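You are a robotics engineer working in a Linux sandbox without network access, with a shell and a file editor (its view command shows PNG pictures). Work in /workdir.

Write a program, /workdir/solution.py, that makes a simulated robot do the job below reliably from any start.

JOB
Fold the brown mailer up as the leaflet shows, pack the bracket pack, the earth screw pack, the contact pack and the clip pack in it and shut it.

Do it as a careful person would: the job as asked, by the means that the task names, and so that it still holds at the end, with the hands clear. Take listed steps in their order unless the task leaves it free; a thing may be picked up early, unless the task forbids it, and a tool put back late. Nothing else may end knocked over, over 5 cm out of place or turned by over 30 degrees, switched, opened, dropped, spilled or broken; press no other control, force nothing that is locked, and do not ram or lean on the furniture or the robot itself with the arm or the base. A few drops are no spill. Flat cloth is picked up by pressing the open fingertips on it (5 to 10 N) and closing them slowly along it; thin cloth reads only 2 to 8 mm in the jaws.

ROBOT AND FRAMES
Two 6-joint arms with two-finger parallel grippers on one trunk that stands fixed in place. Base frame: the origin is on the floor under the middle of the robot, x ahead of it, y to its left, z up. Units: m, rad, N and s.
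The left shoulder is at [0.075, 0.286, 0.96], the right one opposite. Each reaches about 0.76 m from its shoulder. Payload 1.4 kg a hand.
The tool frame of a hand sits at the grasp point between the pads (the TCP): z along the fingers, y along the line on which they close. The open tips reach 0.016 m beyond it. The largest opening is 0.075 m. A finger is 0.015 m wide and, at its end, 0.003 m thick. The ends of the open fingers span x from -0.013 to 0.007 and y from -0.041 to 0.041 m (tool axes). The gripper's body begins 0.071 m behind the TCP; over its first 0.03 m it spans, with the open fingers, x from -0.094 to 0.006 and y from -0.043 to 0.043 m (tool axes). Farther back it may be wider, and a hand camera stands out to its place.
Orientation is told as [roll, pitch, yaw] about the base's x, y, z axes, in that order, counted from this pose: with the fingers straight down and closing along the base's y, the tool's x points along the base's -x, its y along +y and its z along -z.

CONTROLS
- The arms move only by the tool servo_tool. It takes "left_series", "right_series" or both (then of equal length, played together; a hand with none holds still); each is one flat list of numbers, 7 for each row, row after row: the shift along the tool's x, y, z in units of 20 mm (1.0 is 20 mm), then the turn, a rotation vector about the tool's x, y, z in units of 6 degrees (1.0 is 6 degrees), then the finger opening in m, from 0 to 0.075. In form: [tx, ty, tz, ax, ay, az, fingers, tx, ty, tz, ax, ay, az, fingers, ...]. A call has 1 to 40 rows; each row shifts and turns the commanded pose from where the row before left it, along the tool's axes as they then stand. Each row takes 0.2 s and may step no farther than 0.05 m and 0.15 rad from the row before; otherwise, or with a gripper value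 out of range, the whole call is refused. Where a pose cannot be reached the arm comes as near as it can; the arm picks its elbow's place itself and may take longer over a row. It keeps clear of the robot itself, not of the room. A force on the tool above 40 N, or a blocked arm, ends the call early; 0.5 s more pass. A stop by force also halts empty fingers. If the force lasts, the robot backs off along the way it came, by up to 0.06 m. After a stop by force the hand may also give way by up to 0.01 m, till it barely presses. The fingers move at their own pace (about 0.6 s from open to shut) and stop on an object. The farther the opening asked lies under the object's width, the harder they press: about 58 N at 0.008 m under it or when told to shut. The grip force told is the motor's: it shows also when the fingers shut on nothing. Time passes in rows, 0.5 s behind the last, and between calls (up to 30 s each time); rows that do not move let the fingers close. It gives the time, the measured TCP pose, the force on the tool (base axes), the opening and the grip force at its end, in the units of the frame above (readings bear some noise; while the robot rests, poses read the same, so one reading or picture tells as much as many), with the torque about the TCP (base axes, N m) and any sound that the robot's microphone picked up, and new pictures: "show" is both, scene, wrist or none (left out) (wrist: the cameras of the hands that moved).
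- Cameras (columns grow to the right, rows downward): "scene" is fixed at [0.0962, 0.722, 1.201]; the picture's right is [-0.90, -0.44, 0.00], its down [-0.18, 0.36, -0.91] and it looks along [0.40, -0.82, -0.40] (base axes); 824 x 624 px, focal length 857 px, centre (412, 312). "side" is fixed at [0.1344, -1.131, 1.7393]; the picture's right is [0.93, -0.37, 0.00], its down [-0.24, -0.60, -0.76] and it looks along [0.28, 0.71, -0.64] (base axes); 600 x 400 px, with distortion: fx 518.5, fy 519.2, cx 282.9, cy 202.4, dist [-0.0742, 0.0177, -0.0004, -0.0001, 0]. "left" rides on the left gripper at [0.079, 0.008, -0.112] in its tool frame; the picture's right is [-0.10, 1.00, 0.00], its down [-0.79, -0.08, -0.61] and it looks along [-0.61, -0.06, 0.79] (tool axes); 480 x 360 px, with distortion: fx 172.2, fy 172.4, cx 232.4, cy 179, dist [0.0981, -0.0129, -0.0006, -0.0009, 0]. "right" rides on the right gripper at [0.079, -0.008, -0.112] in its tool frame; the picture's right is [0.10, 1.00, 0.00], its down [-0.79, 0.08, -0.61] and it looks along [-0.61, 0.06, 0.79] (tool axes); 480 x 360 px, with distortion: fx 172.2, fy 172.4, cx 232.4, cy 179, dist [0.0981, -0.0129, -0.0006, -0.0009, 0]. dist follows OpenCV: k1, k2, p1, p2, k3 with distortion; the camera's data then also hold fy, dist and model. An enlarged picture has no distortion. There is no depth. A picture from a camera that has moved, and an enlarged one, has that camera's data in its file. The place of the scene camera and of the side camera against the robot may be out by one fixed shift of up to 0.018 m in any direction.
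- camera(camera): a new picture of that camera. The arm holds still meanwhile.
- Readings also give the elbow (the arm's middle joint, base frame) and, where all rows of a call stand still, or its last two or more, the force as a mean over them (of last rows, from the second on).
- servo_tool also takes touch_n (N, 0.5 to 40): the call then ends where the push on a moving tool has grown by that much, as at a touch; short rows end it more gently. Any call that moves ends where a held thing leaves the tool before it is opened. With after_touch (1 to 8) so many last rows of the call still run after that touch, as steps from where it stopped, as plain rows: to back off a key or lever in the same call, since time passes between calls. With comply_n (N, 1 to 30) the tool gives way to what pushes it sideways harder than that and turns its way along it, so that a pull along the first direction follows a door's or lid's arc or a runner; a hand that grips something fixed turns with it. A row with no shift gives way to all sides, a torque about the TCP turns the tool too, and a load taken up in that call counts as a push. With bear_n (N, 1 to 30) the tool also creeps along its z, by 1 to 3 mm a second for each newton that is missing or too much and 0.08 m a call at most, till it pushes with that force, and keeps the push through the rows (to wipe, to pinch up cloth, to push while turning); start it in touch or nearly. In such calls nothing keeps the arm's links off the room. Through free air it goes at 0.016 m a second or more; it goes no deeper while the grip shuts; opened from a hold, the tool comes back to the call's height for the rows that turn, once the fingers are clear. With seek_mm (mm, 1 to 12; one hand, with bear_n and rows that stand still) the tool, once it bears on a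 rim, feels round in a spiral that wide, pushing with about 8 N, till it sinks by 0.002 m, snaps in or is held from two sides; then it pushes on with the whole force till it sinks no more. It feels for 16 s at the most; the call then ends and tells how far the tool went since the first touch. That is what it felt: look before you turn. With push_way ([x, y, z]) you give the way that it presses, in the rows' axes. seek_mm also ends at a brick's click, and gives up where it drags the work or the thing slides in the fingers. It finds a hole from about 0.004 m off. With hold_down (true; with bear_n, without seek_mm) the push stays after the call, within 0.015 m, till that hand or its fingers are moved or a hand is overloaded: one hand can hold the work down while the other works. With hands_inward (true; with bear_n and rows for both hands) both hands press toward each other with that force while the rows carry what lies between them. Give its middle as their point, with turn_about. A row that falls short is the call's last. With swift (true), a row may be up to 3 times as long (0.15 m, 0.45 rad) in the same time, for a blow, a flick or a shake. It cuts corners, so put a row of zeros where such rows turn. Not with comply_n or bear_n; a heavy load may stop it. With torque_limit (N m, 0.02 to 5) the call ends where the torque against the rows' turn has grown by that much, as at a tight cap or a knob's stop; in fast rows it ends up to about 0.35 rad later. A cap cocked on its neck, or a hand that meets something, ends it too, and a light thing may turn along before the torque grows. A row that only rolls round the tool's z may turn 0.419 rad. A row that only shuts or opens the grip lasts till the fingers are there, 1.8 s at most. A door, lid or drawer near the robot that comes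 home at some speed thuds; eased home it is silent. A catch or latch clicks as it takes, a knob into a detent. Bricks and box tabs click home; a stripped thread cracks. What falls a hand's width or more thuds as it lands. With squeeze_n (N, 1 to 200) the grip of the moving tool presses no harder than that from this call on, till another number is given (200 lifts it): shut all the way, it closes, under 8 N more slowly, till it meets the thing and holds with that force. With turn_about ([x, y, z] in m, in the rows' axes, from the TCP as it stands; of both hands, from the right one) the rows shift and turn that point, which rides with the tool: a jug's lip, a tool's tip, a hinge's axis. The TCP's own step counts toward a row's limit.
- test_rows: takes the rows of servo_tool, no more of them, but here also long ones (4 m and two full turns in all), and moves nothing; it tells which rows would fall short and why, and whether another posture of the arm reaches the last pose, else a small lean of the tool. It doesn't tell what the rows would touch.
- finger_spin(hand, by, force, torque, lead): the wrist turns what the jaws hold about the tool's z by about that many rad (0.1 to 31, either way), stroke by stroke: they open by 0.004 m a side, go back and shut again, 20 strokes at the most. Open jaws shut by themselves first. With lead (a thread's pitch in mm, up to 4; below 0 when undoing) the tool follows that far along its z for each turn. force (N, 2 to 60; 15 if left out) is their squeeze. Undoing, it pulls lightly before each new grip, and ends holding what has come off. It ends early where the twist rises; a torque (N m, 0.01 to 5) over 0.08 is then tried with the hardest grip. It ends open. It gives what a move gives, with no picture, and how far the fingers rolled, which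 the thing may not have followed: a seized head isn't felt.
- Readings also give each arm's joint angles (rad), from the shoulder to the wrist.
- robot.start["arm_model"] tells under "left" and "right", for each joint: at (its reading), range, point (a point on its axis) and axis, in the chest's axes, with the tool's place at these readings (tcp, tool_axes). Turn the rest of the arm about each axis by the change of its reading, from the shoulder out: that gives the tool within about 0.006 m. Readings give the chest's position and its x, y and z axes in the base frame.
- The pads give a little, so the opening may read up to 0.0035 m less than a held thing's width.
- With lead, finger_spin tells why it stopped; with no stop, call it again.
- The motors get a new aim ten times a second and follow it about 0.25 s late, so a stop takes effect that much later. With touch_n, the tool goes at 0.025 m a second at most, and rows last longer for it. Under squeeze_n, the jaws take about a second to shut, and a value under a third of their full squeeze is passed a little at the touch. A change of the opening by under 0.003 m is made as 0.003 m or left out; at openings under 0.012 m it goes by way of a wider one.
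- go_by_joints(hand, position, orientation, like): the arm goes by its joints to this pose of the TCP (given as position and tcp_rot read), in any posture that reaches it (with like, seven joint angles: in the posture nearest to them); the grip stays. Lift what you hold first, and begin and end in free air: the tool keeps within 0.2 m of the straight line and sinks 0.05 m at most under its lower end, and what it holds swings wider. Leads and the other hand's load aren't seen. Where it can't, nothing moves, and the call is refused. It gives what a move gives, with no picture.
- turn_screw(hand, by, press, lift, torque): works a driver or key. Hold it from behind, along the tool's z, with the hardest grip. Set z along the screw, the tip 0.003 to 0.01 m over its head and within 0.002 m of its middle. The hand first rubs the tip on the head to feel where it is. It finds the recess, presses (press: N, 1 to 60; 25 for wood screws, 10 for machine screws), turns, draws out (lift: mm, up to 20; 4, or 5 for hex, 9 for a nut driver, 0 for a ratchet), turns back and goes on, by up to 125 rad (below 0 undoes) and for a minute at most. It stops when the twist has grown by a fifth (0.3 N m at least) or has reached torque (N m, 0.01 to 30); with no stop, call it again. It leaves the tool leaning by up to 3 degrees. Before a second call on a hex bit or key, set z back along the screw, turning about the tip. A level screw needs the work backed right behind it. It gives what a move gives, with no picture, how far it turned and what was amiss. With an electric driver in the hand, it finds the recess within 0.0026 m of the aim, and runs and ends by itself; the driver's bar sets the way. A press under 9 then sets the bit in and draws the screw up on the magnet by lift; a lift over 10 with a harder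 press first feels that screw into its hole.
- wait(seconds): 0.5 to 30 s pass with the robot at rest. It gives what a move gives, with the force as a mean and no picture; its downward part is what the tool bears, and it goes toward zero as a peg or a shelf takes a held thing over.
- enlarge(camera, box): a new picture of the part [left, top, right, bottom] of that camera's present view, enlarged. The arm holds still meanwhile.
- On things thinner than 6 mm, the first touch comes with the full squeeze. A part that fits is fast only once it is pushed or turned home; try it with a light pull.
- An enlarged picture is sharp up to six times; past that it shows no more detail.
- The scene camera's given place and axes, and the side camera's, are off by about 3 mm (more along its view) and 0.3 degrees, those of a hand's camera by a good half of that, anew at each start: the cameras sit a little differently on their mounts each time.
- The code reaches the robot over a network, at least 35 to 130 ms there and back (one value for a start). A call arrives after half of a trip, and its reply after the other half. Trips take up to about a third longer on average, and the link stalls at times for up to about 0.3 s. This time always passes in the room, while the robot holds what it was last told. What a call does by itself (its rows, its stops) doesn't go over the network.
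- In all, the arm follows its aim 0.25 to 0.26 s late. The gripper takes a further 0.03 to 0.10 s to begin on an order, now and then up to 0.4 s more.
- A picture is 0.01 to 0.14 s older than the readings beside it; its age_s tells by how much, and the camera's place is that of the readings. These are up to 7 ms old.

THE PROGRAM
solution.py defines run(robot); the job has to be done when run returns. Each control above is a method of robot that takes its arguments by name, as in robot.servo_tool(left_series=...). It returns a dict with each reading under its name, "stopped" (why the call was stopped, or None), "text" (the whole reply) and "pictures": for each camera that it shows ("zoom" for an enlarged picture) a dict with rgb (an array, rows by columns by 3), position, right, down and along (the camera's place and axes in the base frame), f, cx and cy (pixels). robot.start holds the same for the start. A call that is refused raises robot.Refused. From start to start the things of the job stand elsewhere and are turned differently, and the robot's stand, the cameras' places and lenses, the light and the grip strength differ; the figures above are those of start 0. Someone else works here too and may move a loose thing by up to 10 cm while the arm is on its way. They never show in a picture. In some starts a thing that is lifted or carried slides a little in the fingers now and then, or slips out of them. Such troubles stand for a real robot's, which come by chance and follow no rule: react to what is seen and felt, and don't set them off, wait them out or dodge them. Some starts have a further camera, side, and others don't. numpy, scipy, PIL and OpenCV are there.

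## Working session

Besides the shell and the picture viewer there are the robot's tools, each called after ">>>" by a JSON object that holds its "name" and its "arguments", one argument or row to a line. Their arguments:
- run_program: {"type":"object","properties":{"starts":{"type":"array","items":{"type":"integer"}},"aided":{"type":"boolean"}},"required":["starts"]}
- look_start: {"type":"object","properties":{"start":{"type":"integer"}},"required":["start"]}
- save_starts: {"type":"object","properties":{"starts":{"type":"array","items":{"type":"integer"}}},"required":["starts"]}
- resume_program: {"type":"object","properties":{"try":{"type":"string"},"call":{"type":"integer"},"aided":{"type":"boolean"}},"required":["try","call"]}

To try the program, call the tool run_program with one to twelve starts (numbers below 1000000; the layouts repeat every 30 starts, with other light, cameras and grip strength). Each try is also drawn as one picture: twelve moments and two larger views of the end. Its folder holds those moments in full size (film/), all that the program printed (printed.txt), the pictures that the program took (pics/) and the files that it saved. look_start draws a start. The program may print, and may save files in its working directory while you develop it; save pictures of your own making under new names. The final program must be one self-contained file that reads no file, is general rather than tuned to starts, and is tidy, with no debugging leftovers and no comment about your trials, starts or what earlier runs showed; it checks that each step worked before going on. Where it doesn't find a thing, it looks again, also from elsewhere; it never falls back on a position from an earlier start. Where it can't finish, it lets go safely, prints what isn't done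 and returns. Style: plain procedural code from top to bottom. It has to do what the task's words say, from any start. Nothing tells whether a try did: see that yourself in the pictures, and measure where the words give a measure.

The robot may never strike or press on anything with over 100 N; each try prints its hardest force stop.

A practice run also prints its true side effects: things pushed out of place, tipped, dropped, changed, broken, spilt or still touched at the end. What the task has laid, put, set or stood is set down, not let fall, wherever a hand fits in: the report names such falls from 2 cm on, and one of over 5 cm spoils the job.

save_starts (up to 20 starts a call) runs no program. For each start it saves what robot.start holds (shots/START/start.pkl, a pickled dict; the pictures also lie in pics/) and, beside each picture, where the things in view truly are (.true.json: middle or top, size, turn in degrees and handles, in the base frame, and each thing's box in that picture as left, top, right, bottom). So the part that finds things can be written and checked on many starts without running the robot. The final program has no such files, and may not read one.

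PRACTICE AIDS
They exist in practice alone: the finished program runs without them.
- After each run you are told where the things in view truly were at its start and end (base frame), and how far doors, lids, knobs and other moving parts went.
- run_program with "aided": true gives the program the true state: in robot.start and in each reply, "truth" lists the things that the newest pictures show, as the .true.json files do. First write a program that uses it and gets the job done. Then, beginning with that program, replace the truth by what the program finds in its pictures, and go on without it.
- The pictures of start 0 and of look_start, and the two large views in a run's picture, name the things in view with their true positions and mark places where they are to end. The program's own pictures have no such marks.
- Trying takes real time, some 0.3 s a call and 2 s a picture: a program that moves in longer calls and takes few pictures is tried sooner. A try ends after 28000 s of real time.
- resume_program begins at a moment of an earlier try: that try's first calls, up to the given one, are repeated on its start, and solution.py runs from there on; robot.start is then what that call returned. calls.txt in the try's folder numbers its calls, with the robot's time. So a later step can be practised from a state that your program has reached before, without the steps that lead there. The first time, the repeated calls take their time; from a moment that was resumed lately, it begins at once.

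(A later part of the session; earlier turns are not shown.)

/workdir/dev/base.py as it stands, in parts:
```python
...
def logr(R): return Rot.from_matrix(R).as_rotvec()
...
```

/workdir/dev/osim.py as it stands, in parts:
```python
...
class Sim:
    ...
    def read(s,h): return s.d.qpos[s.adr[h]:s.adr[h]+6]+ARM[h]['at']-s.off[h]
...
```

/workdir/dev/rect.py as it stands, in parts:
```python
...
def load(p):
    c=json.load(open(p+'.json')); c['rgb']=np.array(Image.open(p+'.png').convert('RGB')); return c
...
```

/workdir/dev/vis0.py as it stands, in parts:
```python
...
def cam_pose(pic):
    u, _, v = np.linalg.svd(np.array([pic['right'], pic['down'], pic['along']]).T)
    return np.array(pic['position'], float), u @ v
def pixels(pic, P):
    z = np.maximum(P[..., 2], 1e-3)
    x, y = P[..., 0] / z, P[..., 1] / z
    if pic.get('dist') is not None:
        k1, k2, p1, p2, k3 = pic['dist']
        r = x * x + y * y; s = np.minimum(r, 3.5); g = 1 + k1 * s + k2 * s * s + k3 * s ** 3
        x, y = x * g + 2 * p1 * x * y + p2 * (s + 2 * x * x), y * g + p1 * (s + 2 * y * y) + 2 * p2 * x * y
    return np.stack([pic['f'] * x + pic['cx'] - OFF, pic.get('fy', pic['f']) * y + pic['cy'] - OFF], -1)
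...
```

```bash
cd /workdir/dev; cat osim.py geo.py lib.py; cat /tmp/t.py; ls /tmp/*.py; cat /tmp/f.py
```

```text
# offline physics stand-in for the robot (dev only); exec after lib.py
import mujoco, copy
START0=pickle.load(open('/workdir/shots/20/start.pkl','rb'))
def rect(x0,x1,y0,y1): return [(x0,y0),(x1,y0),(x1,y1),(x0,y1)]
def panels():
    Pn={'base':(None,None,None,0,rect(-61.5,61.5,-103.2,103.2)),
        'front wall':('base',(-61.5,0),(0,1,0),200,rect(-124.6,-63,-100,100)),
        'back wall':('base',(61.5,0),(0,-1,0),200,rect(63,124.6,-100,100)),
        'lid':('back wall',(124.6,0),(0,-1,0),185,rect(126,244.2,-92.3,92.3)),
        'tuck flap':('lid',(244.2,0),(0,-1,0),174,[(245.5,-87),(282,-87),(301,-76),(304,-65),(304,65),(301,76),(282,87),(245.5,87)])}
    for n,g in (('left',1),('right',-1)):
        m=lambda L,sx=1:[(sx*x,g*y) for x,y in L]
        ear=[(65.5,101),(122.5,101),(121,134),(106.5,156.8),(69,156.8),(65.5,153)]
        Pn[n+' front ear']=('front wall',(0,g*100),(g,0,0),57,m(ear,-1)); Pn[n+' back ear']=('back wall',(0,g*100),(g,0,0),57,m(ear))
        Pn[n+' outer wall']=('base',(0,g*103.2),(g,0,0),127,m(rect(-63.5,63.5,104.5,166.3)))
        Pn[n+' wall top']=(n+' outer wall',(0,g*166.3),(g,0,0),119,m(rect(-59.5,59.5,166.3,173)))
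        Pn[n+' inner wall']=(n+' wall top',(0,g*173),(g,0,0),119,m([(-59.5,173),(59.5,173),(56,233.5),(-56,233.5)]))
        Pn[n+' lid wing']=('lid',(0,g*92.2),(g,0,0),111,m([(127,93),(131,106),(141,120),(158,133.5),(180,146),(220.5,146),(238.5,93)]))
    return Pn
PANELS=panels()
def model(box=(0.42,0,0),mu=0.8,packs=()):
    meshes=[]; V=lambda a:' '.join('%.5f'%x for x in np.ravel(a))
    def mesh(p,name,cls):
        meshes.append('<mesh name="%s" vertex="%s"/>'%(name,V(p))); return '<geom name="%s" mesh="%s" class="%s"/>'%(name,name,cls)
    arms=''
    for h in ('left','right'):
        a=ARM[h]; L,F=links(h); prev=np.zeros(3); s=''
        for k in range(6):
            c=a['point'][k]
            s+='<body name="%s%d" pos="%s" gravcomp="1"><inertial pos="0 0 0" mass="%g" diaginertia=".002 .002 .002"/><joint name="%s%d" axis="%s" armature="%g" damping="%g" frictionloss="%g" solimpfriction=".99 .999 .001" solreffriction=".005 1"/>'%(h,k,V(c-prev),[.1,1.,1.,.5,.4,.6][k],h,k,V(a['axis'][k]),.03 if k<3 else .005,6 if k<3 else 1.0,KP[k]*BAND[k]); prev=c
            for i,p in enumerate(L.get(k,[])): s+=mesh(p-c,'%s.l%d.%d'%(h[0],k,i),'arm')
        for sd,ps in F.items():
            s+='<body name="%sf%d" gravcomp="1"><inertial pos="0 0 0" mass=".05" diaginertia="1e-4 1e-4 1e-4"/><joint name="%sf%d" type="slide" axis="%s" armature="1" damping="60" range="0 .0375" solreflimit=".005 1"/>'%(h,sd,h,sd,V(sd*a['R'][:,1]))
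            for i,p in enumerate(ps): s+=mesh(p-prev,'%s.f%+d.%d'%(h[0],sd,i),'arm')
            s+='</body>'
        arms+=s+'</body>'*6
    def panel(n,o):
        par,c,ax,L,poly=PANELS[n]; c=np.array([*(c or (0,0)),0])/1000
        s='<body name="%s" pos="%s">'%(n,V(c-o))
        s+='<joint name="%s" axis="%s" range="-1.5 3.1" armature="2e-5" damping="%g" frictionloss="%g" stiffness="1"/>'%(n,V(ax),L*2e-5,L*2.5e-5) if par else '<freejoint/>'
        s+=mesh(np.array([(x,y,z) for x,y in poly for z in (-1.45,1.45)])/1000-c,n,'card')
        return s+''.join(panel(k,c) for k in PANELS if PANELS[k][0]==n)+'</body>'
    b=panel('base',np.zeros(3))
    b=b.replace('<body name="base" pos="0.00000 0.00000 0.00000">','<body name="base" pos="%g %g .7415" euler="0 0 %g">'%(box[0],box[1],np.radians(box[2])))
    pk=''.join('<body name="%s" pos="%s" euler="0 0 %g"><freejoint/><geom name="%s" type="box" size="%s" class="card" density="500"/></body>'%(n,V([x,y,.74+sz[2]/2000]),np.radians(a),n,V(np.array(sz)/2000)) for n,sz,x,y,a in packs)
    eq=''.join('<joint joint1="%sf1" joint2="%sf-1" solref=".005 1"/>'%(h,h) for h in ARM)
    return mujoco.MjModel.from_xml_string('''<mujoco><compiler angle="radian"/><option timestep=".002" integrator="implicitfast" cone="elliptic" impratio="10"/>
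<default><geom solref=".005 1" solimp=".98 .999 .001"/><default class="arm"><geom type="mesh" contype="2" conaffinity="1" friction="%g"/></default><default class="card"><geom type="mesh" contype="1" conaffinity="1" friction=".35" density="170"/></default></default>
<asset>%s</asset><worldbody><geom name="table" type="plane" size="1 1 1" pos="0 0 .74" friction=".35"/><geom name="slab" type="box" size=".125 .45 .03" pos=".035 0 .85" contype="0" conaffinity="0"/>%s%s%s</worldbody><equality>%s</equality></mujoco>'''%(mu,''.join(meshes),arms,b,pk,eq))
class Kin:
    def __init__(s,m):
        s.m=m; s.d=mujoco.MjData(m); nm=[m.geom(i).name for i in range(m.ngeom)]; s.nm=nm
        s.g={h:[i for i,n in enumerate(nm) if n.startswith(h[0]+'.')] for h in ARM}; s.slab=nm.index('slab')
        s.adr={h:m.joint(h+'0').qposadr[0] for h in ARM}; s.cards=[nm.index(n) for n in PANELS]
    def put(s,h,q,w):
        s.d.qpos[s.adr[h]:s.adr[h]+6]=q-ARM[h]['at']; s.d.qpos[s.adr[h]+6:s.adr[h]+8]=w/2
    def dist(s,A,B,mx=0.08):
        m,d=s.m,s.d; A=np.array(A); B=np.array(B)
        lo=np.linalg.norm(d.geom_xpos[A][:,None]-d.geom_xpos[B],axis=2)-m.geom_rbound[A][:,None]-m.geom_rbound[B]; best=(mx,None,None)
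        for k in np.argsort(lo,axis=None):
            i,j=divmod(k,len(B))
            if lo[i,j]>best[0]: break
            x=mujoco.mj_geomDistance(m,d,A[i],B[j],mx,None)
            if x==0: x=mujoco.mj_geomDistance(m,d,B[j],A[i],mx*1.7,None)
            if x==0: continue
            if x<best[0]: best=(x,s.nm[A[i]],s.nm[B[j]])
        return best
    def gaps(s):
        mujoco.mj_kinematics(s.m,s.d)
        return s.dist(s.g['left'],s.g['right']), min(s.dist([i for i in s.g[h] if '.l1' not in s.nm[i]],[s.slab]) for h in ARM)
class Sim:
    def __init__(s,box=(0.42,0,0),mu=0.8,packs=(),keep=0.55,stiff=1.0,off=None,folds=None):
        load_arms(START0); s.m=m=model(box,mu,packs); s.d=d=mujoco.MjData(m); s.K=Kin(m); s.keep=keep
        s.hn=[n for n in PANELS if PANELS[n][0]]; s.j=np.array([m.joint(n).id for n in s.hn]); s.qa=m.jnt_qposadr[s.j]
        s.ty=np.array([PANELS[n][3] for n in s.hn])*1e-3*stiff; s.top=np.zeros(len(s.j)); s.rest=np.zeros(len(s.j))
        s.off=off or {h:np.zeros(6) for h in ARM}; s.packs=[p[0] for p in packs]
        s.q={h:ARM[h]['at'].copy() for h in ARM}; s.aim={h:s.q[h].copy() for h in ARM}; s.cmd={h:fk(h,s.q[h]) for h in ARM}
        s.w={h:.075 for h in ARM}; s.wa=dict(s.w); s.sq={h:58. for h in ARM}
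        s.adr=s.K.adr; s.dof={h:m.joint(h+'0').dofadr[0] for h in ARM}
        for h in ARM: d.qpos[s.adr[h]+6:s.adr[h]+8]=.0375; d.qpos[s.adr[h]:s.adr[h]+6]=s.off[h]
        for n,a in (folds or {}).items():
            i=s.hn.index(n); s.rest[i]=d.qpos[s.qa[i]]=np.radians(a); s.top[i]=np.radians(a/keep+9.5)
        s.touch={}; s.warn={}; s.frames=[]; s.peak=np.zeros(len(s.j)); s.crease(); mujoco.mj_forward(m,d)
        s.start=dict(s.reply(),arm_model=START0['arm_model']); s.start['chest position']=START0['chest position']
    def crease(s):
        th=s.d.qpos[s.qa]; y=np.radians(9.5); s.top=np.maximum(s.top,np.abs(th)); rng=y+(1-s.keep)*np.maximum(s.top-y,0)
        s.rest=np.clip(s.rest,th-rng,th+np.minimum(rng,np.radians(28))); s.peak=np.maximum(s.peak,th)
        s.m.qpos_spring[s.qa]=s.rest; s.m.jnt_stiffness[s.j]=s.ty*(1+.25*np.exp(-np.maximum(s.top-y,0)/.3))/rng
    def read(s,h): return s.d.qpos[s.adr[h]:s.adr[h]+6]+ARM[h]['at']-s.off[h]
    def run(s,T,q1=None):
        m,d=s.m,s.d; n=int(round(T/.004)); q0=dict(s.q)
        for i in range(n):
            for h in ARM:
                if q1 and h in q1: s.q[h]=q0[h]+(q1[h]-q0[h])*(i+1)/n
                s.aim[h]+=(s.q[h]-s.aim[h])*.035; k=s.dof[h]
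                d.qfrc_applied[k:k+6]=KP*(s.aim[h]-s.read(h))
                w=2*d.qpos[s.adr[h]+6]; s.wa[h]+=np.clip(s.w[h]-(.008 if s.w[h]==0 else 0)-s.wa[h],-5e-4,5e-4)
                d.qfrc_applied[k+6:k+8]=np.clip((s.wa[h]-w)*7000,-s.sq[h],40)
            s.crease(); mujoco.mj_step(m,d,2)
            if i%10==0:
                f=np.zeros(6); tot={}
                for c in range(d.ncon):
                    a,b=(s.K.nm[g] for g in d.contact.geom[c])
                    if a[1]=='.' or b[1]=='.' or (a in s.packs)!=(b in s.packs) and 'table' not in (a,b):
                        mujoco.mj_contactForce(m,d,c,f); k=tuple(sorted((a,b),key=lambda x:x[1]!='.')); tot[k]=tot.get(k,0)+f[0]
                for k,v in tot.items():
                    if v>.15: s.touch[k]=max(s.touch.get(k,0),v)
    def reply(s,**k):
        r=dict(stopped=None,text='',pictures={},t=s.d.time,**k)
        for h in ARM:
            q=s.read(h); p,R=fk(h,q); J=fk(h,q,True)[2]
            r[h+'_position']=list(p); r[h+'_tcp_rot']=list(Rot.from_matrix(R@DOWN).as_euler('xyz')); r[h+'_joint angles']=list(np.insert(q,2,0))
            r[h+'_gripper_width']=max(0,2*s.d.qpos[s.adr[h]+6]); r[h+'_contact_force']=''
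        b=s.d.body('base'); R=b.xmat.reshape(3,3)
        r['truth']=[dict(name='brown mailer',centre=np.round(b.xpos,4).tolist(),yaw=round(float(np.degrees(np.arctan2(R[1,0],R[0,0]))-90),1),tilt=round(float(np.degrees(np.arccos(min(1,R[2,2])))),1))]
        r['truth']+=[dict(name='brown mailer '+n,now=float(np.degrees(s.d.qpos[a])),centre=s.d.body(n).xipos.tolist()) for n,a in zip(s.hn,s.qa)]
        for n in s.packs: R=s.d.body(n).xmat.reshape(3,3); r['truth'].append(dict(name=n,centre=np.round(s.d.body(n).xpos,4).tolist(),yaw=float(np.degrees(np.arctan2(R[1,0],R[0,0])))))
        return r
    def servo_tool(s,left_series=None,right_series=None,squeeze_n=None,**k):
        rows={h:np.reshape(x,(-1,7)) for h,x in (('left',left_series),('right',right_series)) if x is not None}
        for h in rows:
            if squeeze_n: s.sq[h]=min(58,squeeze_n)
        for i in range(len(next(iter(rows.values())))):
            q1={}
            for h,x in rows.items():
                p,R=s.cmd[h]; s.cmd[h]=(p+R@x[i,:3]*.02,R@expr(x[i,3:6]*np.radians(6))); s.w[h]=x[i,6]
                q1[h],e=ik(h,*s.cmd[h],s.q[h])
                if e>1e-3: s.warn['reach '+h]=max(s.warn.get('reach '+h,0),round(e*1000))
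            s.run(.2,q1)
            for h in ARM: s.K.put(h,s.read(h)+s.off[h],2*s.d.qpos[s.adr[h]+6])
            for x,a,b in s.K.gaps():
                if x<.015 and x!=0: s.warn[a+'/'+b]=min(s.warn.get(a+'/'+b,99),round(x*1000))
        s.run(.56); return s.reply()
    def wait(s,seconds): s.run(min(seconds,1)); return s.reply()
    def camera(s,**k): return s.reply()
    enlarge=camera
    def news(s):
        t=' '.join('%s>%s:%.0f'%(a,''.join(w[0] for w in b.split()) if ' ' in b else b,v) for (a,b),v in sorted(s.touch.items())); w=dict(s.warn); s.touch={}; s.warn={}
        return t+(' WARN %s'%w if w else '')
    def snap(s,tag=''):
        m,d=s.m,s.d; P=[]
        for i,n in enumerate(s.K.nm):
            if n=='table': continue
            if m.geom_type[i]==7: k=m.geom_dataid[i]; v=m.mesh_vert[m.mesh_vertadr[k]:m.mesh_vertadr[k]+m.mesh_vertnum[k]]
            else: v=boxp(*[(-x,x) for x in m.geom_size[i]])
            P.append((n,v@d.geom_xmat[i].reshape(3,3).T+d.geom_xpos[i]))
        s.frames.append((tag,P))
    def film(s,views=((200,35),),cols=4,S=330,span=.5,c=None):
        ims=[]
        for tag,P in s.frames:
          for az,el in views:
            a,e=np.radians([az,el]); f=np.array([np.cos(e)*np.cos(a),np.cos(e)*np.sin(a),np.sin(e)]); r=np.array([-np.sin(a),np.cos(a),0]); u=np.cross(f,r)
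            im=np.full((S,S,3),240,np.uint8); o=np.array(c if c is not None else dict(P)['base'].mean(0)+[0,0,.08])
            for n,v in sorted(P,key=lambda x:x[1].mean(0)@f if x[0]!='base' else -9):
                if n=='slab' or '.l1' in n: continue
                H=(cv2.convexHull(np.float32(np.c_[(v-o)@r,-(v-o)@u]*S/span+S/2))*8).astype(np.int32); ov=im.copy()
                col=(200,120,120) if n[:2]=='l.' else (120,170,120) if n[:2]=='r.' else (110,170,215) if n in PANELS else (90,90,230)
                cv2.fillConvexPoly(ov,H,col,cv2.LINE_AA,3); im=cv2.addWeighted(ov,.6,im,.4,0); cv2.polylines(im,[H],True,(30,30,30),1,cv2.LINE_AA,3)
            cv2.putText(im,str(tag),(3,14),0,.5,(0,0,200),1); ims.append(im)
        ims+=[ims[0]*0]*(-len(ims)%cols)
        cv2.imwrite('/tmp/l.png',np.vstack([np.hstack(ims[i:i+cols]) for i in range(0,len(ims),cols)]))
def osetup(**k):
    S=Sim(**k); G.clear(); begin(S); init_ctl(); retruth(); G['sim']=S
    track({h:through(h,[([0.33,g*0.3,0.95],DOWN,0.075)]) for h,g in (('left',1),('right',-1))})
    return S
_show=show
def show(tag,h,side=0):
    print(tag,h[0],tipat0(h,side,G['last'][h+'_gripper_width']),'w%.0f'%(1000*G['last'][h+'_gripper_width']),ang().replace('.0 ',' '),'::',G['sim'].news())
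    G['sim'].snap(tag)
def mark(name): pass
# offline convex model of the arms (dev only)
import numpy as np, itertools
def boxp(x,y,z): return np.array(list(itertools.product(x,y,z)),float)
def cyl(a,b,r,n=10):
    a,b=np.array(a,float),np.array(b,float); d=(b-a)/np.linalg.norm(b-a); u=np.cross(d,[.3,.5,.8]); u/=np.linalg.norm(u); v=np.cross(d,u)
    c=[r*(np.cos(t)*u+np.sin(t)*v) for t in np.arange(n)*2*np.pi/n]
    return np.vstack([a+c,b+c])
# finger (+y side), tool frame mm, inner face at y=0
FINGER=[np.vstack([boxp((-8,4),(0,3),(16,)),boxp((-19,5),(0,6),(0,))]),
        np.vstack([boxp((-19,5),(0,6),(0,)),boxp((-57,6),(2,17),(-47,))]),
        np.vstack([boxp((-57,6),(2,17),(-47,)),boxp((-94,6),(3,28),(-63,-70))])]
def hand(g):
    c=np.array([86,8*g,-123]); Rc=np.array([[-.1*g,1,0],[-.79,-.08*g,-.61],[-.61,-.06*g,.79]])
    return [boxp((-94,6),(-46,46),(-71,-91)), cyl((-44,0,-91),(-44,0,-137),29), boxp((-90,-70),(-14,14),(-91,-111)),
            boxp((-20,80),(8*g-4,8*g+4),(-127,-119)), boxp((-12,12),(-12,12),(-12,12))@Rc+c]
def frames(h,q):
    """transform of each link from the arm_model pose"""
    a=ARM[h]; R=np.eye(3); t=np.zeros(3); out=[]
    for w,c,d in zip(a['axis'],a['point'],q-a['at']):
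        Q=expr(w*d); t=t+R@(c-Q@c); R=R@Q; out.append((R,t))
    return out
def links(h):
    """convex pieces per link in world at the arm_model pose"""
    a=ARM[h]; P=a['point']; A=a['axis']; g=1 if h=='left' else -1
    T=lambda v: v/1000@a['R'].T+a['tcp']
    z=a['R'][:,2]; o=T(np.array([-44,0,0.])); n=A[4]
    j5=o+z*((P[4]-o)@z); n=n*np.sign((P[4]-j5)@n)
    mid=lambda p: p-A[1]*((p-P[0])@A[1])
    e,w=mid(P[2]),mid(P[3]); s=mid(P[1])
    L={1:[cyl(s,e,.036)],2:[cyl(e,w,.036),cyl(e-A[1]*.04,e+A[1]*.04,.04)],
       3:[cyl(w-A[1]*.035,w+A[1]*.035,.032),cyl(w,j5+(w-j5)*.55,.033),cyl(j5+n*.030-z*.005,j5+n*.090-z*.005,.034)],
       4:[cyl(T(np.array([-44,0,-137.])),T(np.array([-44,0,-198.])),.03)],5:[T(p) for p in hand(g)]}
    return L,{s_:[T(p*[1,s_,1]) for p in FINGER] for s_ in (1,-1)}
def pieces(h,q,w):
    L,F=ARM[h].setdefault('geo',None) or links(h); ARM[h]['geo']=(L,F)
    fr=frames(h,q); out=[]
    for k,ps in L.items(): out+=[(k,p@fr[k][0].T+fr[k][1]) for p in ps]
    for s,ps in F.items(): out+=[(6+i,(p+s*w/2*ARM[h]['R'][:,1])@fr[5][0].T+fr[5][1]) for i,p in enumerate(ps)]
    return out
import sys
for f in ('base','kin','vis0','ctl','geo','mv'): exec(open('/workdir/dev/%s.py'%f).read())
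exec(open('/workdir/dev/lib.py').read()); exec(open('/workdir/dev/osim.py').read())
S=osetup(box=(.39,0,0),mu=float(sys.argv[1]),folds={'front wall':15})
front_wall('left'); retruth(); S.frames=[]; back_wall('left')
S.frames=S.frames[::3]
S.film(((270,15),),4,350,.6)
/tmp/a.py
/tmp/b.py
/tmp/c.py
/tmp/c1.py
/tmp/c2.py
/tmp/c3.py
/tmp/c4.py
/tmp/d.py
/tmp/e.py
/tmp/f.py
/tmp/geo.py
/tmp/mont.py
/tmp/o1.py
/tmp/r1.py
/tmp/t.py
exec(open('/workdir/dev/lib.py').read())
ims=[]
for st in (20,21,22,5,6,7):
    s=pickle.load(open('/workdir/shots/%d/start.pkl'%st,'rb'))
    for h in ('left',):
        pic=s['pictures'][h]; t,T=read(h,s); p,R=cam_pose(pic); w=s[h+'_gripper_width']
        print(st,h,(T.T@(p-t)*1000).round(1),(T.T@R[:,2]).round(3),round(pic['f'],1),pic['rgb'].shape,pic.get('dist'),w)
        im=cv2.resize(pic['rgb'][90:290,120:350,::-1],None,fx=2,fy=2,interpolation=cv2.INTER_CUBIC)
        for sd in (-1,1):
            for c in ((.004,0,.016),(-.008,0,.016),(.004,.003,.016),(-.008,.003,.016)):
                uv=pixels(pic,((t+T@[c[0],sd*(w/2+c[1]),c[2]])-p)@R); cv2.circle(im,tuple(int(x) for x in (uv-[120,90]+.5)*2),1,(0,0,255),-1)
        ims.append(im)
cv2.imwrite('/tmp/l.png',np.vstack([np.hstack(ims[:3]),np.hstack(ims[3:])]))
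```

View /workdir/start0/pics/000_scene.png

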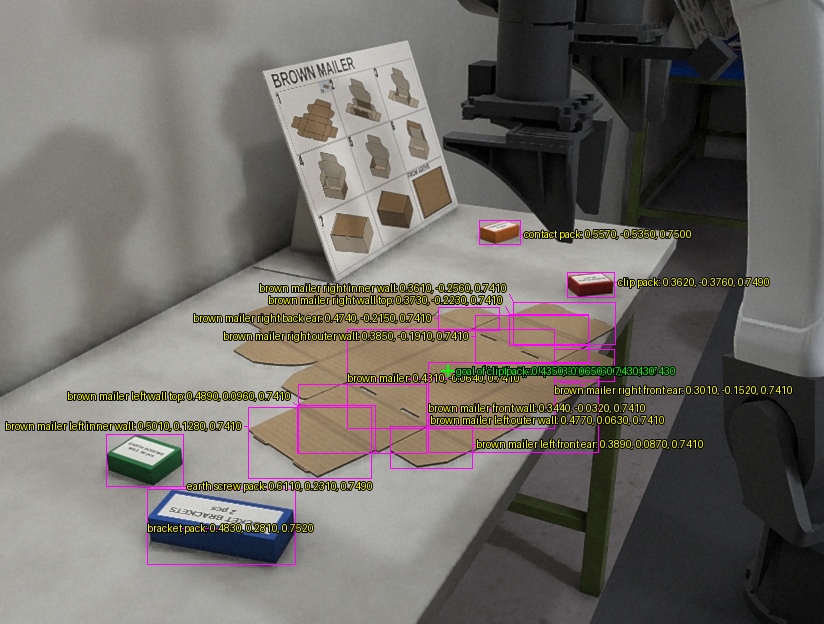

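View /workdir/start0/pics/000_side.png

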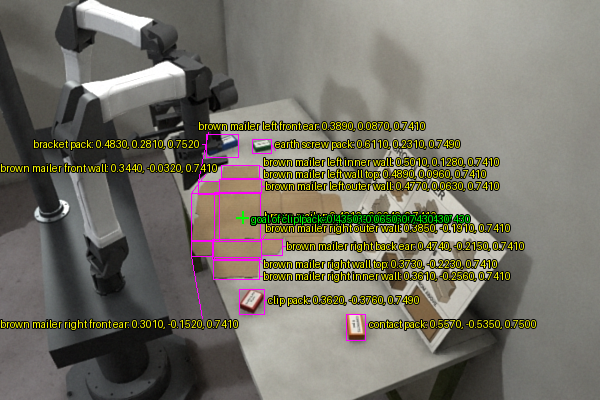

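```bash
cd /workdir; cat > /tmp/g.py <<'E'
exec(open('/workdir/dev/lib.py').read())
import glob
for h in ('left','right'):
    M=[];ims=[]
    for st in list(range(32))+[60]:
        s=pickle.load(open('/workdir/shots/%d/start.pkl'%st,'rb'))
        pic=s['pictures'][h]; t,T=read(h,s); p,R=cam_pose(pic)
        M.append((T.T@(p-t),T.T@R,pic['f'],pic['cx'],pic['cy'],pic['dist'][0],s[h+'_gripper_width']))
        g=pic['rgb'].astype(float).mean(2); ims.append(g/np.median(g))
    Rm=Rot.from_matrix([m[1] for m in M]).mean().as_matrix()
    A=np.array([[*(m[0]*1000),*(logr(Rm.T@m[1])*1000),*m[2:]] for m in M])
    print(h,'mean',A.mean(0),'\nstd',A.std(0),'\n',Rm.T)
    if h=='left': print(A[:12].round(1))
    I=np.array(ims); m=np.median(I,0); 
    cv2.imwrite('/tmp/m_%s.png'%h,cv2.resize(np.clip(I.mean(0)[100:360,90:390]*200,0,255),None,fx=2.5,fy=2.5,interpolation=cv2.INTER_CUBIC))
cv2.imwrite('/tmp/l.png',np.hstack([cv2.imread('/tmp/m_%s.png'%h) for h in ('left','right')]))
E
python /tmp/g.py; cat /tmp/e.py
```

```text
left mean [  78.979     7.5654 -111.5108    0.       -0.       -0.      172.2     232.4     179.        0.0981    0.075 ] 
std [0.4074 0.5869 0.1656 1.3636 0.9959 1.1666 0.     0.     0.     0.     0.0001] 
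 [[-0.0975  0.9952 -0.0001]
 [-0.7872 -0.0772 -0.6119]
 [-0.609  -0.0595  0.791 ]]
[[  78.4    7.6 -111.5   -0.9    1.3   -0.4  172.2  232.4  179.     0.1    0.1]
 [  78.2    8.1 -111.4    2.5   -0.6   -1.5  172.2  232.4  179.     0.1    0.1]
 [  79.5    7.5 -111.8    2.6    0.7   -2.2  172.2  232.4  179.     0.1    0.1]
 [  79.5    7.  -111.8    2.2    1.4    0.4  172.2  232.4  179.     0.1    0.1]
 [  78.6    7.5 -111.4    1.3    0.1   -0.8  172.2  232.4  179.     0.1    0.1]
 [  78.7    8.3 -111.5   -1.1    0.4   -0.7  172.2  232.4  179.     0.1    0.1]
 [  78.8    7.1 -111.5    0.7    1.3   -0.8  172.2  232.4  179.     0.1    0.1]
 [  79.3    8.4 -111.5    0.3   -2.4    1.4  172.2  232.4  179.     0.1    0.1]
 [  79.7    7.4 -111.5   -0.4   -0.9    1.3  172.2  232.4  179.     0.1    0.1]
 [  79.3    7.1 -111.3   -1.2    1.1   -0.7  172.2  232.4  179.     0.1    0.1]
 [  79.3    8.5 -111.6   -0.6    0.5    0.5  172.2  232.4  179.     0.1    0.1]
 [  78.2    8.  -111.5   -2.3   -0.5   -0.6  172.2  232.4  179.     0.1    0.1]]
right mean [  78.762    -7.6161 -112.9844   -0.        0.       -0.      172.2     232.4     179.        0.0981    0.075 ] 
std [0.7051 0.6663 0.1868 1.1551 0.8822 1.0479 0.     0.     0.     0.     0.0001] 
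 [[ 0.0975  0.9952 -0.0002]
 [-0.7871  0.077  -0.6119]
 [-0.609   0.0598  0.7909]]
exec(open('/tmp/d.py').read().split("if __name__")[0])
for st,h in ((21,'left'),(21,'right'),(22,'left'),(22,'right'),(20,'left')):
    x,R=fit(st,h,.02,1e-5)
    a=ARM[h]; print('  tip err at start pose',((fk(h,a['at']+x[:6])[0]+x[12:15]-fk(h,a['at'])[0])*1000).round(1))
    if st!=21: continue
    for e in OUT[st][2]:
        if e['h']!=h or not e['f']: continue
        T=e['cR']@expr(-x[9:12])@e['mR'].T; t=e['cp']-T@(e['mp']+x[6:9])-x[12:15]
        q=ik(h,t,T,e['q'])[0]; g=grav(h,e['q'])
        tipz=min((t+x[12:15]+T@[xx,s*.0265,.016])[2] for s in (-1,1) for xx in (-.008,.004))
        print(e['f'],'dq',(1000*(q-e['q']-x[:6])).round(0).astype(int),'tau',(-KP*(e['qc']-e['q'])).round(1),'g',g.round(1),'F',e['F'],'z %.1f'%(1000*(tipz-.74)), 'zmodel %.1f'%(1000*(tipz-.74-t[2]+fk(h,e['q']+x[:6])[0][2])))[ WARN:0@0.979] global loadsave.cpp:1063 imwrite_ Unsupported depth image for selected encoder is fallbacked to CV_8U.
```

View /tmp/l.png

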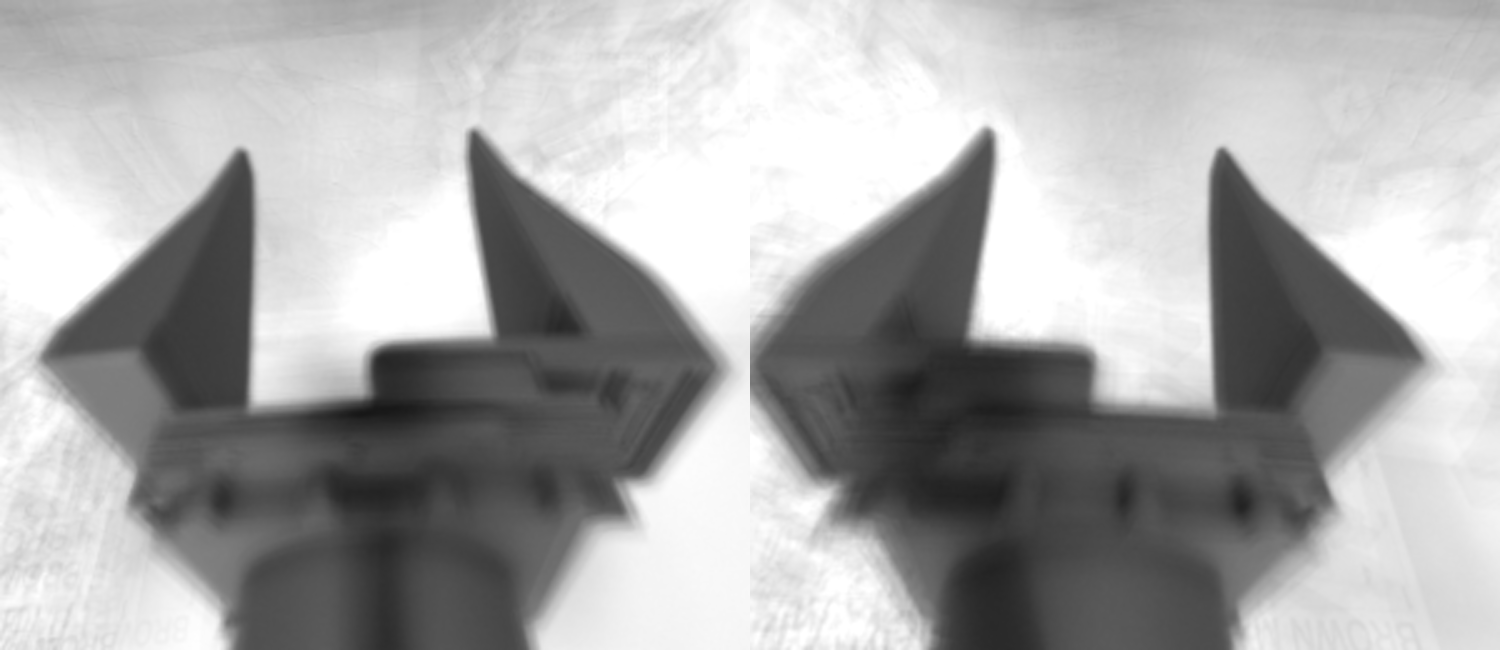

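```bash
cd /workdir; cat > /tmp/h.py <<'E'
exec(open('/workdir/dev/lib.py').read())
def ray(pic,uv):
    K=np.array([[pic['f'],0,pic['cx']-.5],[0,pic['fy'],pic['cy']-.5],[0,0,1]])
    x=cv2.undistortPoints(np.float64(uv).reshape(-1,1,2),K,np.array(pic['dist'])).reshape(-1,2); return np.c_[x,np.ones(len(x))]
for h in ('left','right'):
    M=[];E={}
    for st in list(range(32))+[60]:
        s=pickle.load(open('/workdir/shots/%d/start.pkl'%st,'rb'))
        pic=s['pictures'][h]; t,T=read(h,s); p,R=cam_pose(pic); mp,mR=T.T@(p-t),T.T@R
        g=pic['rgb'].astype(np.float32).mean(2)
        for sd in (-1,1):
            u0,v0=pixels(pic,(np.array([.004,sd*.039,.016])-mp)@mR)
            for dv in (3,6,9,12,16,20,25,30,40):
                v=int(round({('left',-1):160,('left',1):152,('right',-1):151,('right',1):159}[h,sd]))+dv
                row=g[v]; c=int(u0+sd*dv*.3); c=c-4+np.argmin(row[c-4:c+5]); 
                for k in (-1,1):
                    i=c
                    th=None
                    seg=row[c::k][:60]; hi=np.percentile(seg[:int(dv*1.2)+10],90); 
                    lo=row[c]; th=lo+(hi-lo)*.5; j=np.argmax(seg>th)
                    if j>0: E.setdefault((sd,k*sd,dv),[]).append((c+k*(j-1+(th-seg[j-1])/(seg[j]-seg[j-1])),v))
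        M.append((mp,mR))
    mp=np.mean([m[0] for m in M],0); mR=Rot.from_matrix([m[1] for m in M]).mean().as_matrix()
    for k in sorted(E):
        a=np.array(E[k]); m=np.median(a,0); d=mR@ray(pic,m)[0]
        if k[1]<0: X=mp+d*(k[0]*.0375-mp[1])/d[1]
        else: X=mp+d*(.004-mp[0])/d[0]
        print(h,k,m.round(1),'mad %.2f'%(1.48*np.median(abs(a[:,0]-m[0]))),(X*1000).round(1))
E
python /tmp/h.py; cat /tmp/d.py
```

```text
left (-1, -1, 3) [189.2 163. ] mad 1.40 [  1.1 -37.5  16.4]
left (-1, -1, 6) [190.1 166. ] mad 1.32 [ -2.1 -37.5  16.6]
left (-1, -1, 9) [190.8 169. ] mad 1.05 [ -5.  -37.5  16.1]
left (-1, -1, 12) [191.3 172. ] mad 1.17 [ -7.5 -37.5  15. ]
left (-1, -1, 16) [191.3 176. ] mad 1.32 [ -9.8 -37.5  12.1]
left (-1, -1, 20) [191.4 180. ] mad 1.41 [-12.3 -37.5   9.4]
left (-1, -1, 25) [191.5 185. ] mad 1.34 [-15.2 -37.5   6. ]
left (-1, -1, 30) [191.5 190. ] mad 1.34 [-18.  -37.5   2.5]
left (-1, -1, 40) [191.3 200. ] mad 1.27 [-23.  -37.5  -4.8]
left (-1, 1, 3) [182.1 163. ] mad 1.63 [  4.  -42.   12.6]
left (-1, 1, 6) [180.2 166. ] mad 1.52 [  4.  -42.5   8.1]
left (-1, 1, 9) [177.8 169. ] mad 1.53 [  4.  -43.5   3.9]
left (-1, 1, 12) [175.6 172. ] mad 1.62 [  4.  -44.2  -0.2]
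left (-1, 1, 16) [172.7 176. ] mad 2.29 [  4.  -45.1  -5.3]
left (-1, 1, 20) [169.2 180. ] mad 2.88 [  4.  -46.4 -10.1]
left (-1, 1, 25) [163.8 185. ] mad 1.83 [  4.  -48.6 -15.6]
left (-1, 1, 30) [158.7 190. ] mad 1.65 [  4.  -50.5 -20.7]
left (-1, 1, 40) [147.3 200. ] mad 1.62 [  4.  -54.7 -29.9]
left (1, -1, 3) [276.8 155. ] mad 1.63 [ 3.1 37.5 14.1]
left (1, -1, 6) [276.6 158. ] mad 1.62 [ 0.4 37.5 13.8]
left (1, -1, 9) [276.4 161. ] mad 1.48 [-2.5 37.5 13.8]
left (1, -1, 12) [276.4 164. ] mad 1.59 [-5.  37.5 13. ]
left (1, -1, 16) [276.7 168. ] mad 1.46 [-7.7 37.5 10.8]
left (1, -1, 20) [277. 172.] mad 1.65 [-10.4  37.5   8.8]
left (1, -1, 25) [277.6 177. ] mad 1.62 [-13.4  37.5   5.7]
left (1, -1, 30) [278.2 182. ] mad 1.79 [-16.1  37.5   2.2]
left (1, -1, 40) [279.4 192. ] mad 1.74 [-21.6  37.5  -4.2]
left (1, 1, 3) [282.9 155. ] mad 2.19 [ 4.  41.9 11.7]
left (1, 1, 6) [285.7 158. ] mad 2.67 [ 4.  42.9  6.9]
left (1, 1, 9) [288.2 161. ] mad 2.93 [ 4.  43.7  2.3]
left (1, 1, 12) [290.8 164. ] mad 2.82 [ 4.  44.5 -2. ]
left (1, 1, 16) [294.6 168. ] mad 3.04 [ 4.  45.7 -7.5]
left (1, 1, 20) [299.7 172. ] mad 2.93 [  4.   47.6 -12.7]
left (1, 1, 25) [306.7 177. ] mad 3.11 [  4.   50.2 -18.8]
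left (1, 1, 30) [313.6 182. ] mad 3.95 [  4.   52.6 -24.4]
left (1, 1, 40) [327.7 192. ] mad 4.31 [  4.   56.8 -34.2]
right (-1, -1, 3) [187.3 154. ] mad 1.16 [  2.9 -37.5  14.1]
right (-1, -1, 6) [187.5 157. ] mad 1.12 [  0.2 -37.5  13.9]
right (-1, -1, 9) [187.7 160. ] mad 1.14 [ -2.7 -37.5  13.8]
right (-1, -1, 12) [187.7 163. ] mad 1.18 [ -5.2 -37.5  12.9]
right (-1, -1, 16) [187.4 167. ] mad 1.26 [ -7.9 -37.5  10.8]
right (-1, -1, 20) [187. 171.] mad 1.12 [-10.4 -37.5   8.5]
right (-1, -1, 25) [186.4 176. ] mad 1.57 [-13.2 -37.5   5. ]
right (-1, -1, 30) [185.4 181. ] mad 1.78 [-15.2 -37.5   0.7]
right (-1, -1, 40) [184.2 191. ] mad 1.47 [-20.8 -37.5  -5.6]
right (-1, 1, 3) [181.1 154. ] mad 2.96 [  4.  -41.9  11.5]
right (-1, 1, 6) [178.1 157. ] mad 2.80 [  4.  -43.1   6.5]
right (-1, 1, 9) [176.1 160. ] mad 3.19 [  4.  -43.5   1.9]
right (-1, 1, 12) [173.4 163. ] mad 3.05 [  4.  -44.3  -2.5]
right (-1, 1, 16) [169.7 167. ] mad 3.29 [  4.  -45.5  -8. ]
right (-1, 1, 20) [164.8 171. ] mad 4.40 [  4.  -47.3 -13.3]
right (-1, 1, 25) [158.5 176. ] mad 3.52 [  4.  -49.5 -19.4]
right (-1, 1, 30) [151.5 181. ] mad 4.60 [  4.  -51.9 -25. ]
right (-1, 1, 40) [136.3 191. ] mad 5.06 [  4.  -56.8 -35. ]
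right (1, -1, 3) [275.7 162. ] mad 1.32 [ 3.2 37.5 12.9]
right (1, -1, 6) [274.8 165. ] mad 1.34 [ 0.  37.5 13.1]
right (1, -1, 9) [273.8 168. ] mad 1.32 [-3.3 37.5 13.3]
right (1, -1, 12) [273.4 171. ] mad 1.18 [-5.6 37.5 12. ]
right (1, -1, 16) [273.2 175. ] mad 0.90 [-8.1 37.5  9.4]
right (1, -1, 20) [273.1 179. ] mad 0.88 [-10.5  37.5   6.8]
right (1, -1, 25) [273. 184.] mad 1.01 [-13.5  37.5   3.6]
right (1, -1, 30) [272.9 189. ] mad 1.04 [-16.4  37.5   0.2]
right (1, -1, 40) [273. 199.] mad 0.98 [-21.6  37.5  -6.7]
right (1, 1, 3) [282. 162.] mad 1.33 [ 4.  42.5 12.4]
right (1, 1, 6) [284.1 165. ] mad 1.41 [ 4.  43.2  7.9]
right (1, 1, 9) [286.3 168. ] mad 1.37 [ 4.  44.   3.6]
right (1, 1, 12) [288.6 171. ] mad 1.39 [ 4.  44.8 -0.6]
right (1, 1, 16) [291.5 175. ] mad 1.54 [ 4.  45.7 -5.7]
right (1, 1, 20) [294.7 179. ] mad 1.80 [  4.   46.7 -10.6]
right (1, 1, 25) [300.1 184. ] mad 1.76 [  4.   49.  -16.2]
right (1, 1, 30) [305.6 189. ] mad 2.10 [  4.   51.2 -21.3]
right (1, 1, 40) [316.6 199. ] mad 1.94 [  4.   55.  -30.7]
exec(open('/tmp/c.py').read().split('def fit')[0])
def fit(st,h,ws,tr,loaded=False,B=np.array([3,2,1,3,2.5,3])*1e-3,K=np.array([0,0,1,5,5,5])*1e-3,off=.04):
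    am,ch,rows=OUT[st]; load_arms({'arm_model':am,'chest position':ch})
    R=[e for e in rows if e['h']==h and 'cp' in e and (loaded or not e['f'])]
    for e in R:
        e['g']=grav(h,e['q']); C=np.linalg.inv(e['H'])*.3+np.diag([3e-4]*3+[1e-3]*3)**2; e['L']=np.linalg.cholesky(np.linalg.inv(C)).T
    def pose(x,e):
        t,T=fk(h,e['q']+x[:6]-B*e['s']+K*e['g']); T=T@expr(x[15:18]); t=t+x[12:15]; return t,T,t+T@(e['mp']+x[6:9]),T@e['mR']@expr(x[9:12])
    def f(x):
        o=[]
        for e in R:
            t,T,p,Q=pose(x,e); o.append(e['L']@np.r_[p-e['cp'],logr(e['cR'].T@Q)])
        return np.r_[np.concatenate(o),x/np.r_[[off]*6,[.002]*3,[.003]*3,[ws]*3,[tr]*3]]
    S=least_squares(f,np.zeros(18),loss='soft_l1',x_scale=.01); x=S.x; E=[]
    for e in R:
        t,T,p,Q=pose(x,e); loc=Q.T@(t+T@[0,0,.016]-p); E.append((p+Q@loc-(e['cp']+e['cR']@loc))*1000)
    E=np.array(E); print(st,h[0],'med %.2f'%np.median(np.abs(S.fun)),'tip',(np.median(np.abs(E),0)*1.5).round(1),'off',(x[:6]*1000).round(0).astype(int),'mount',(x[6:12]*1000).round(1),'ws',(x[12:15]*1000).round(1),'tr',(x[15:]*1000).round(0))
    return x,R
if __name__=='__main__':
  for st in (20,21,22):
    for h in ('left','right'):
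        fit(st,h,.02,1e-5); fit(st,h,1e-5,.05); fit(st,h,.02,.05)
```

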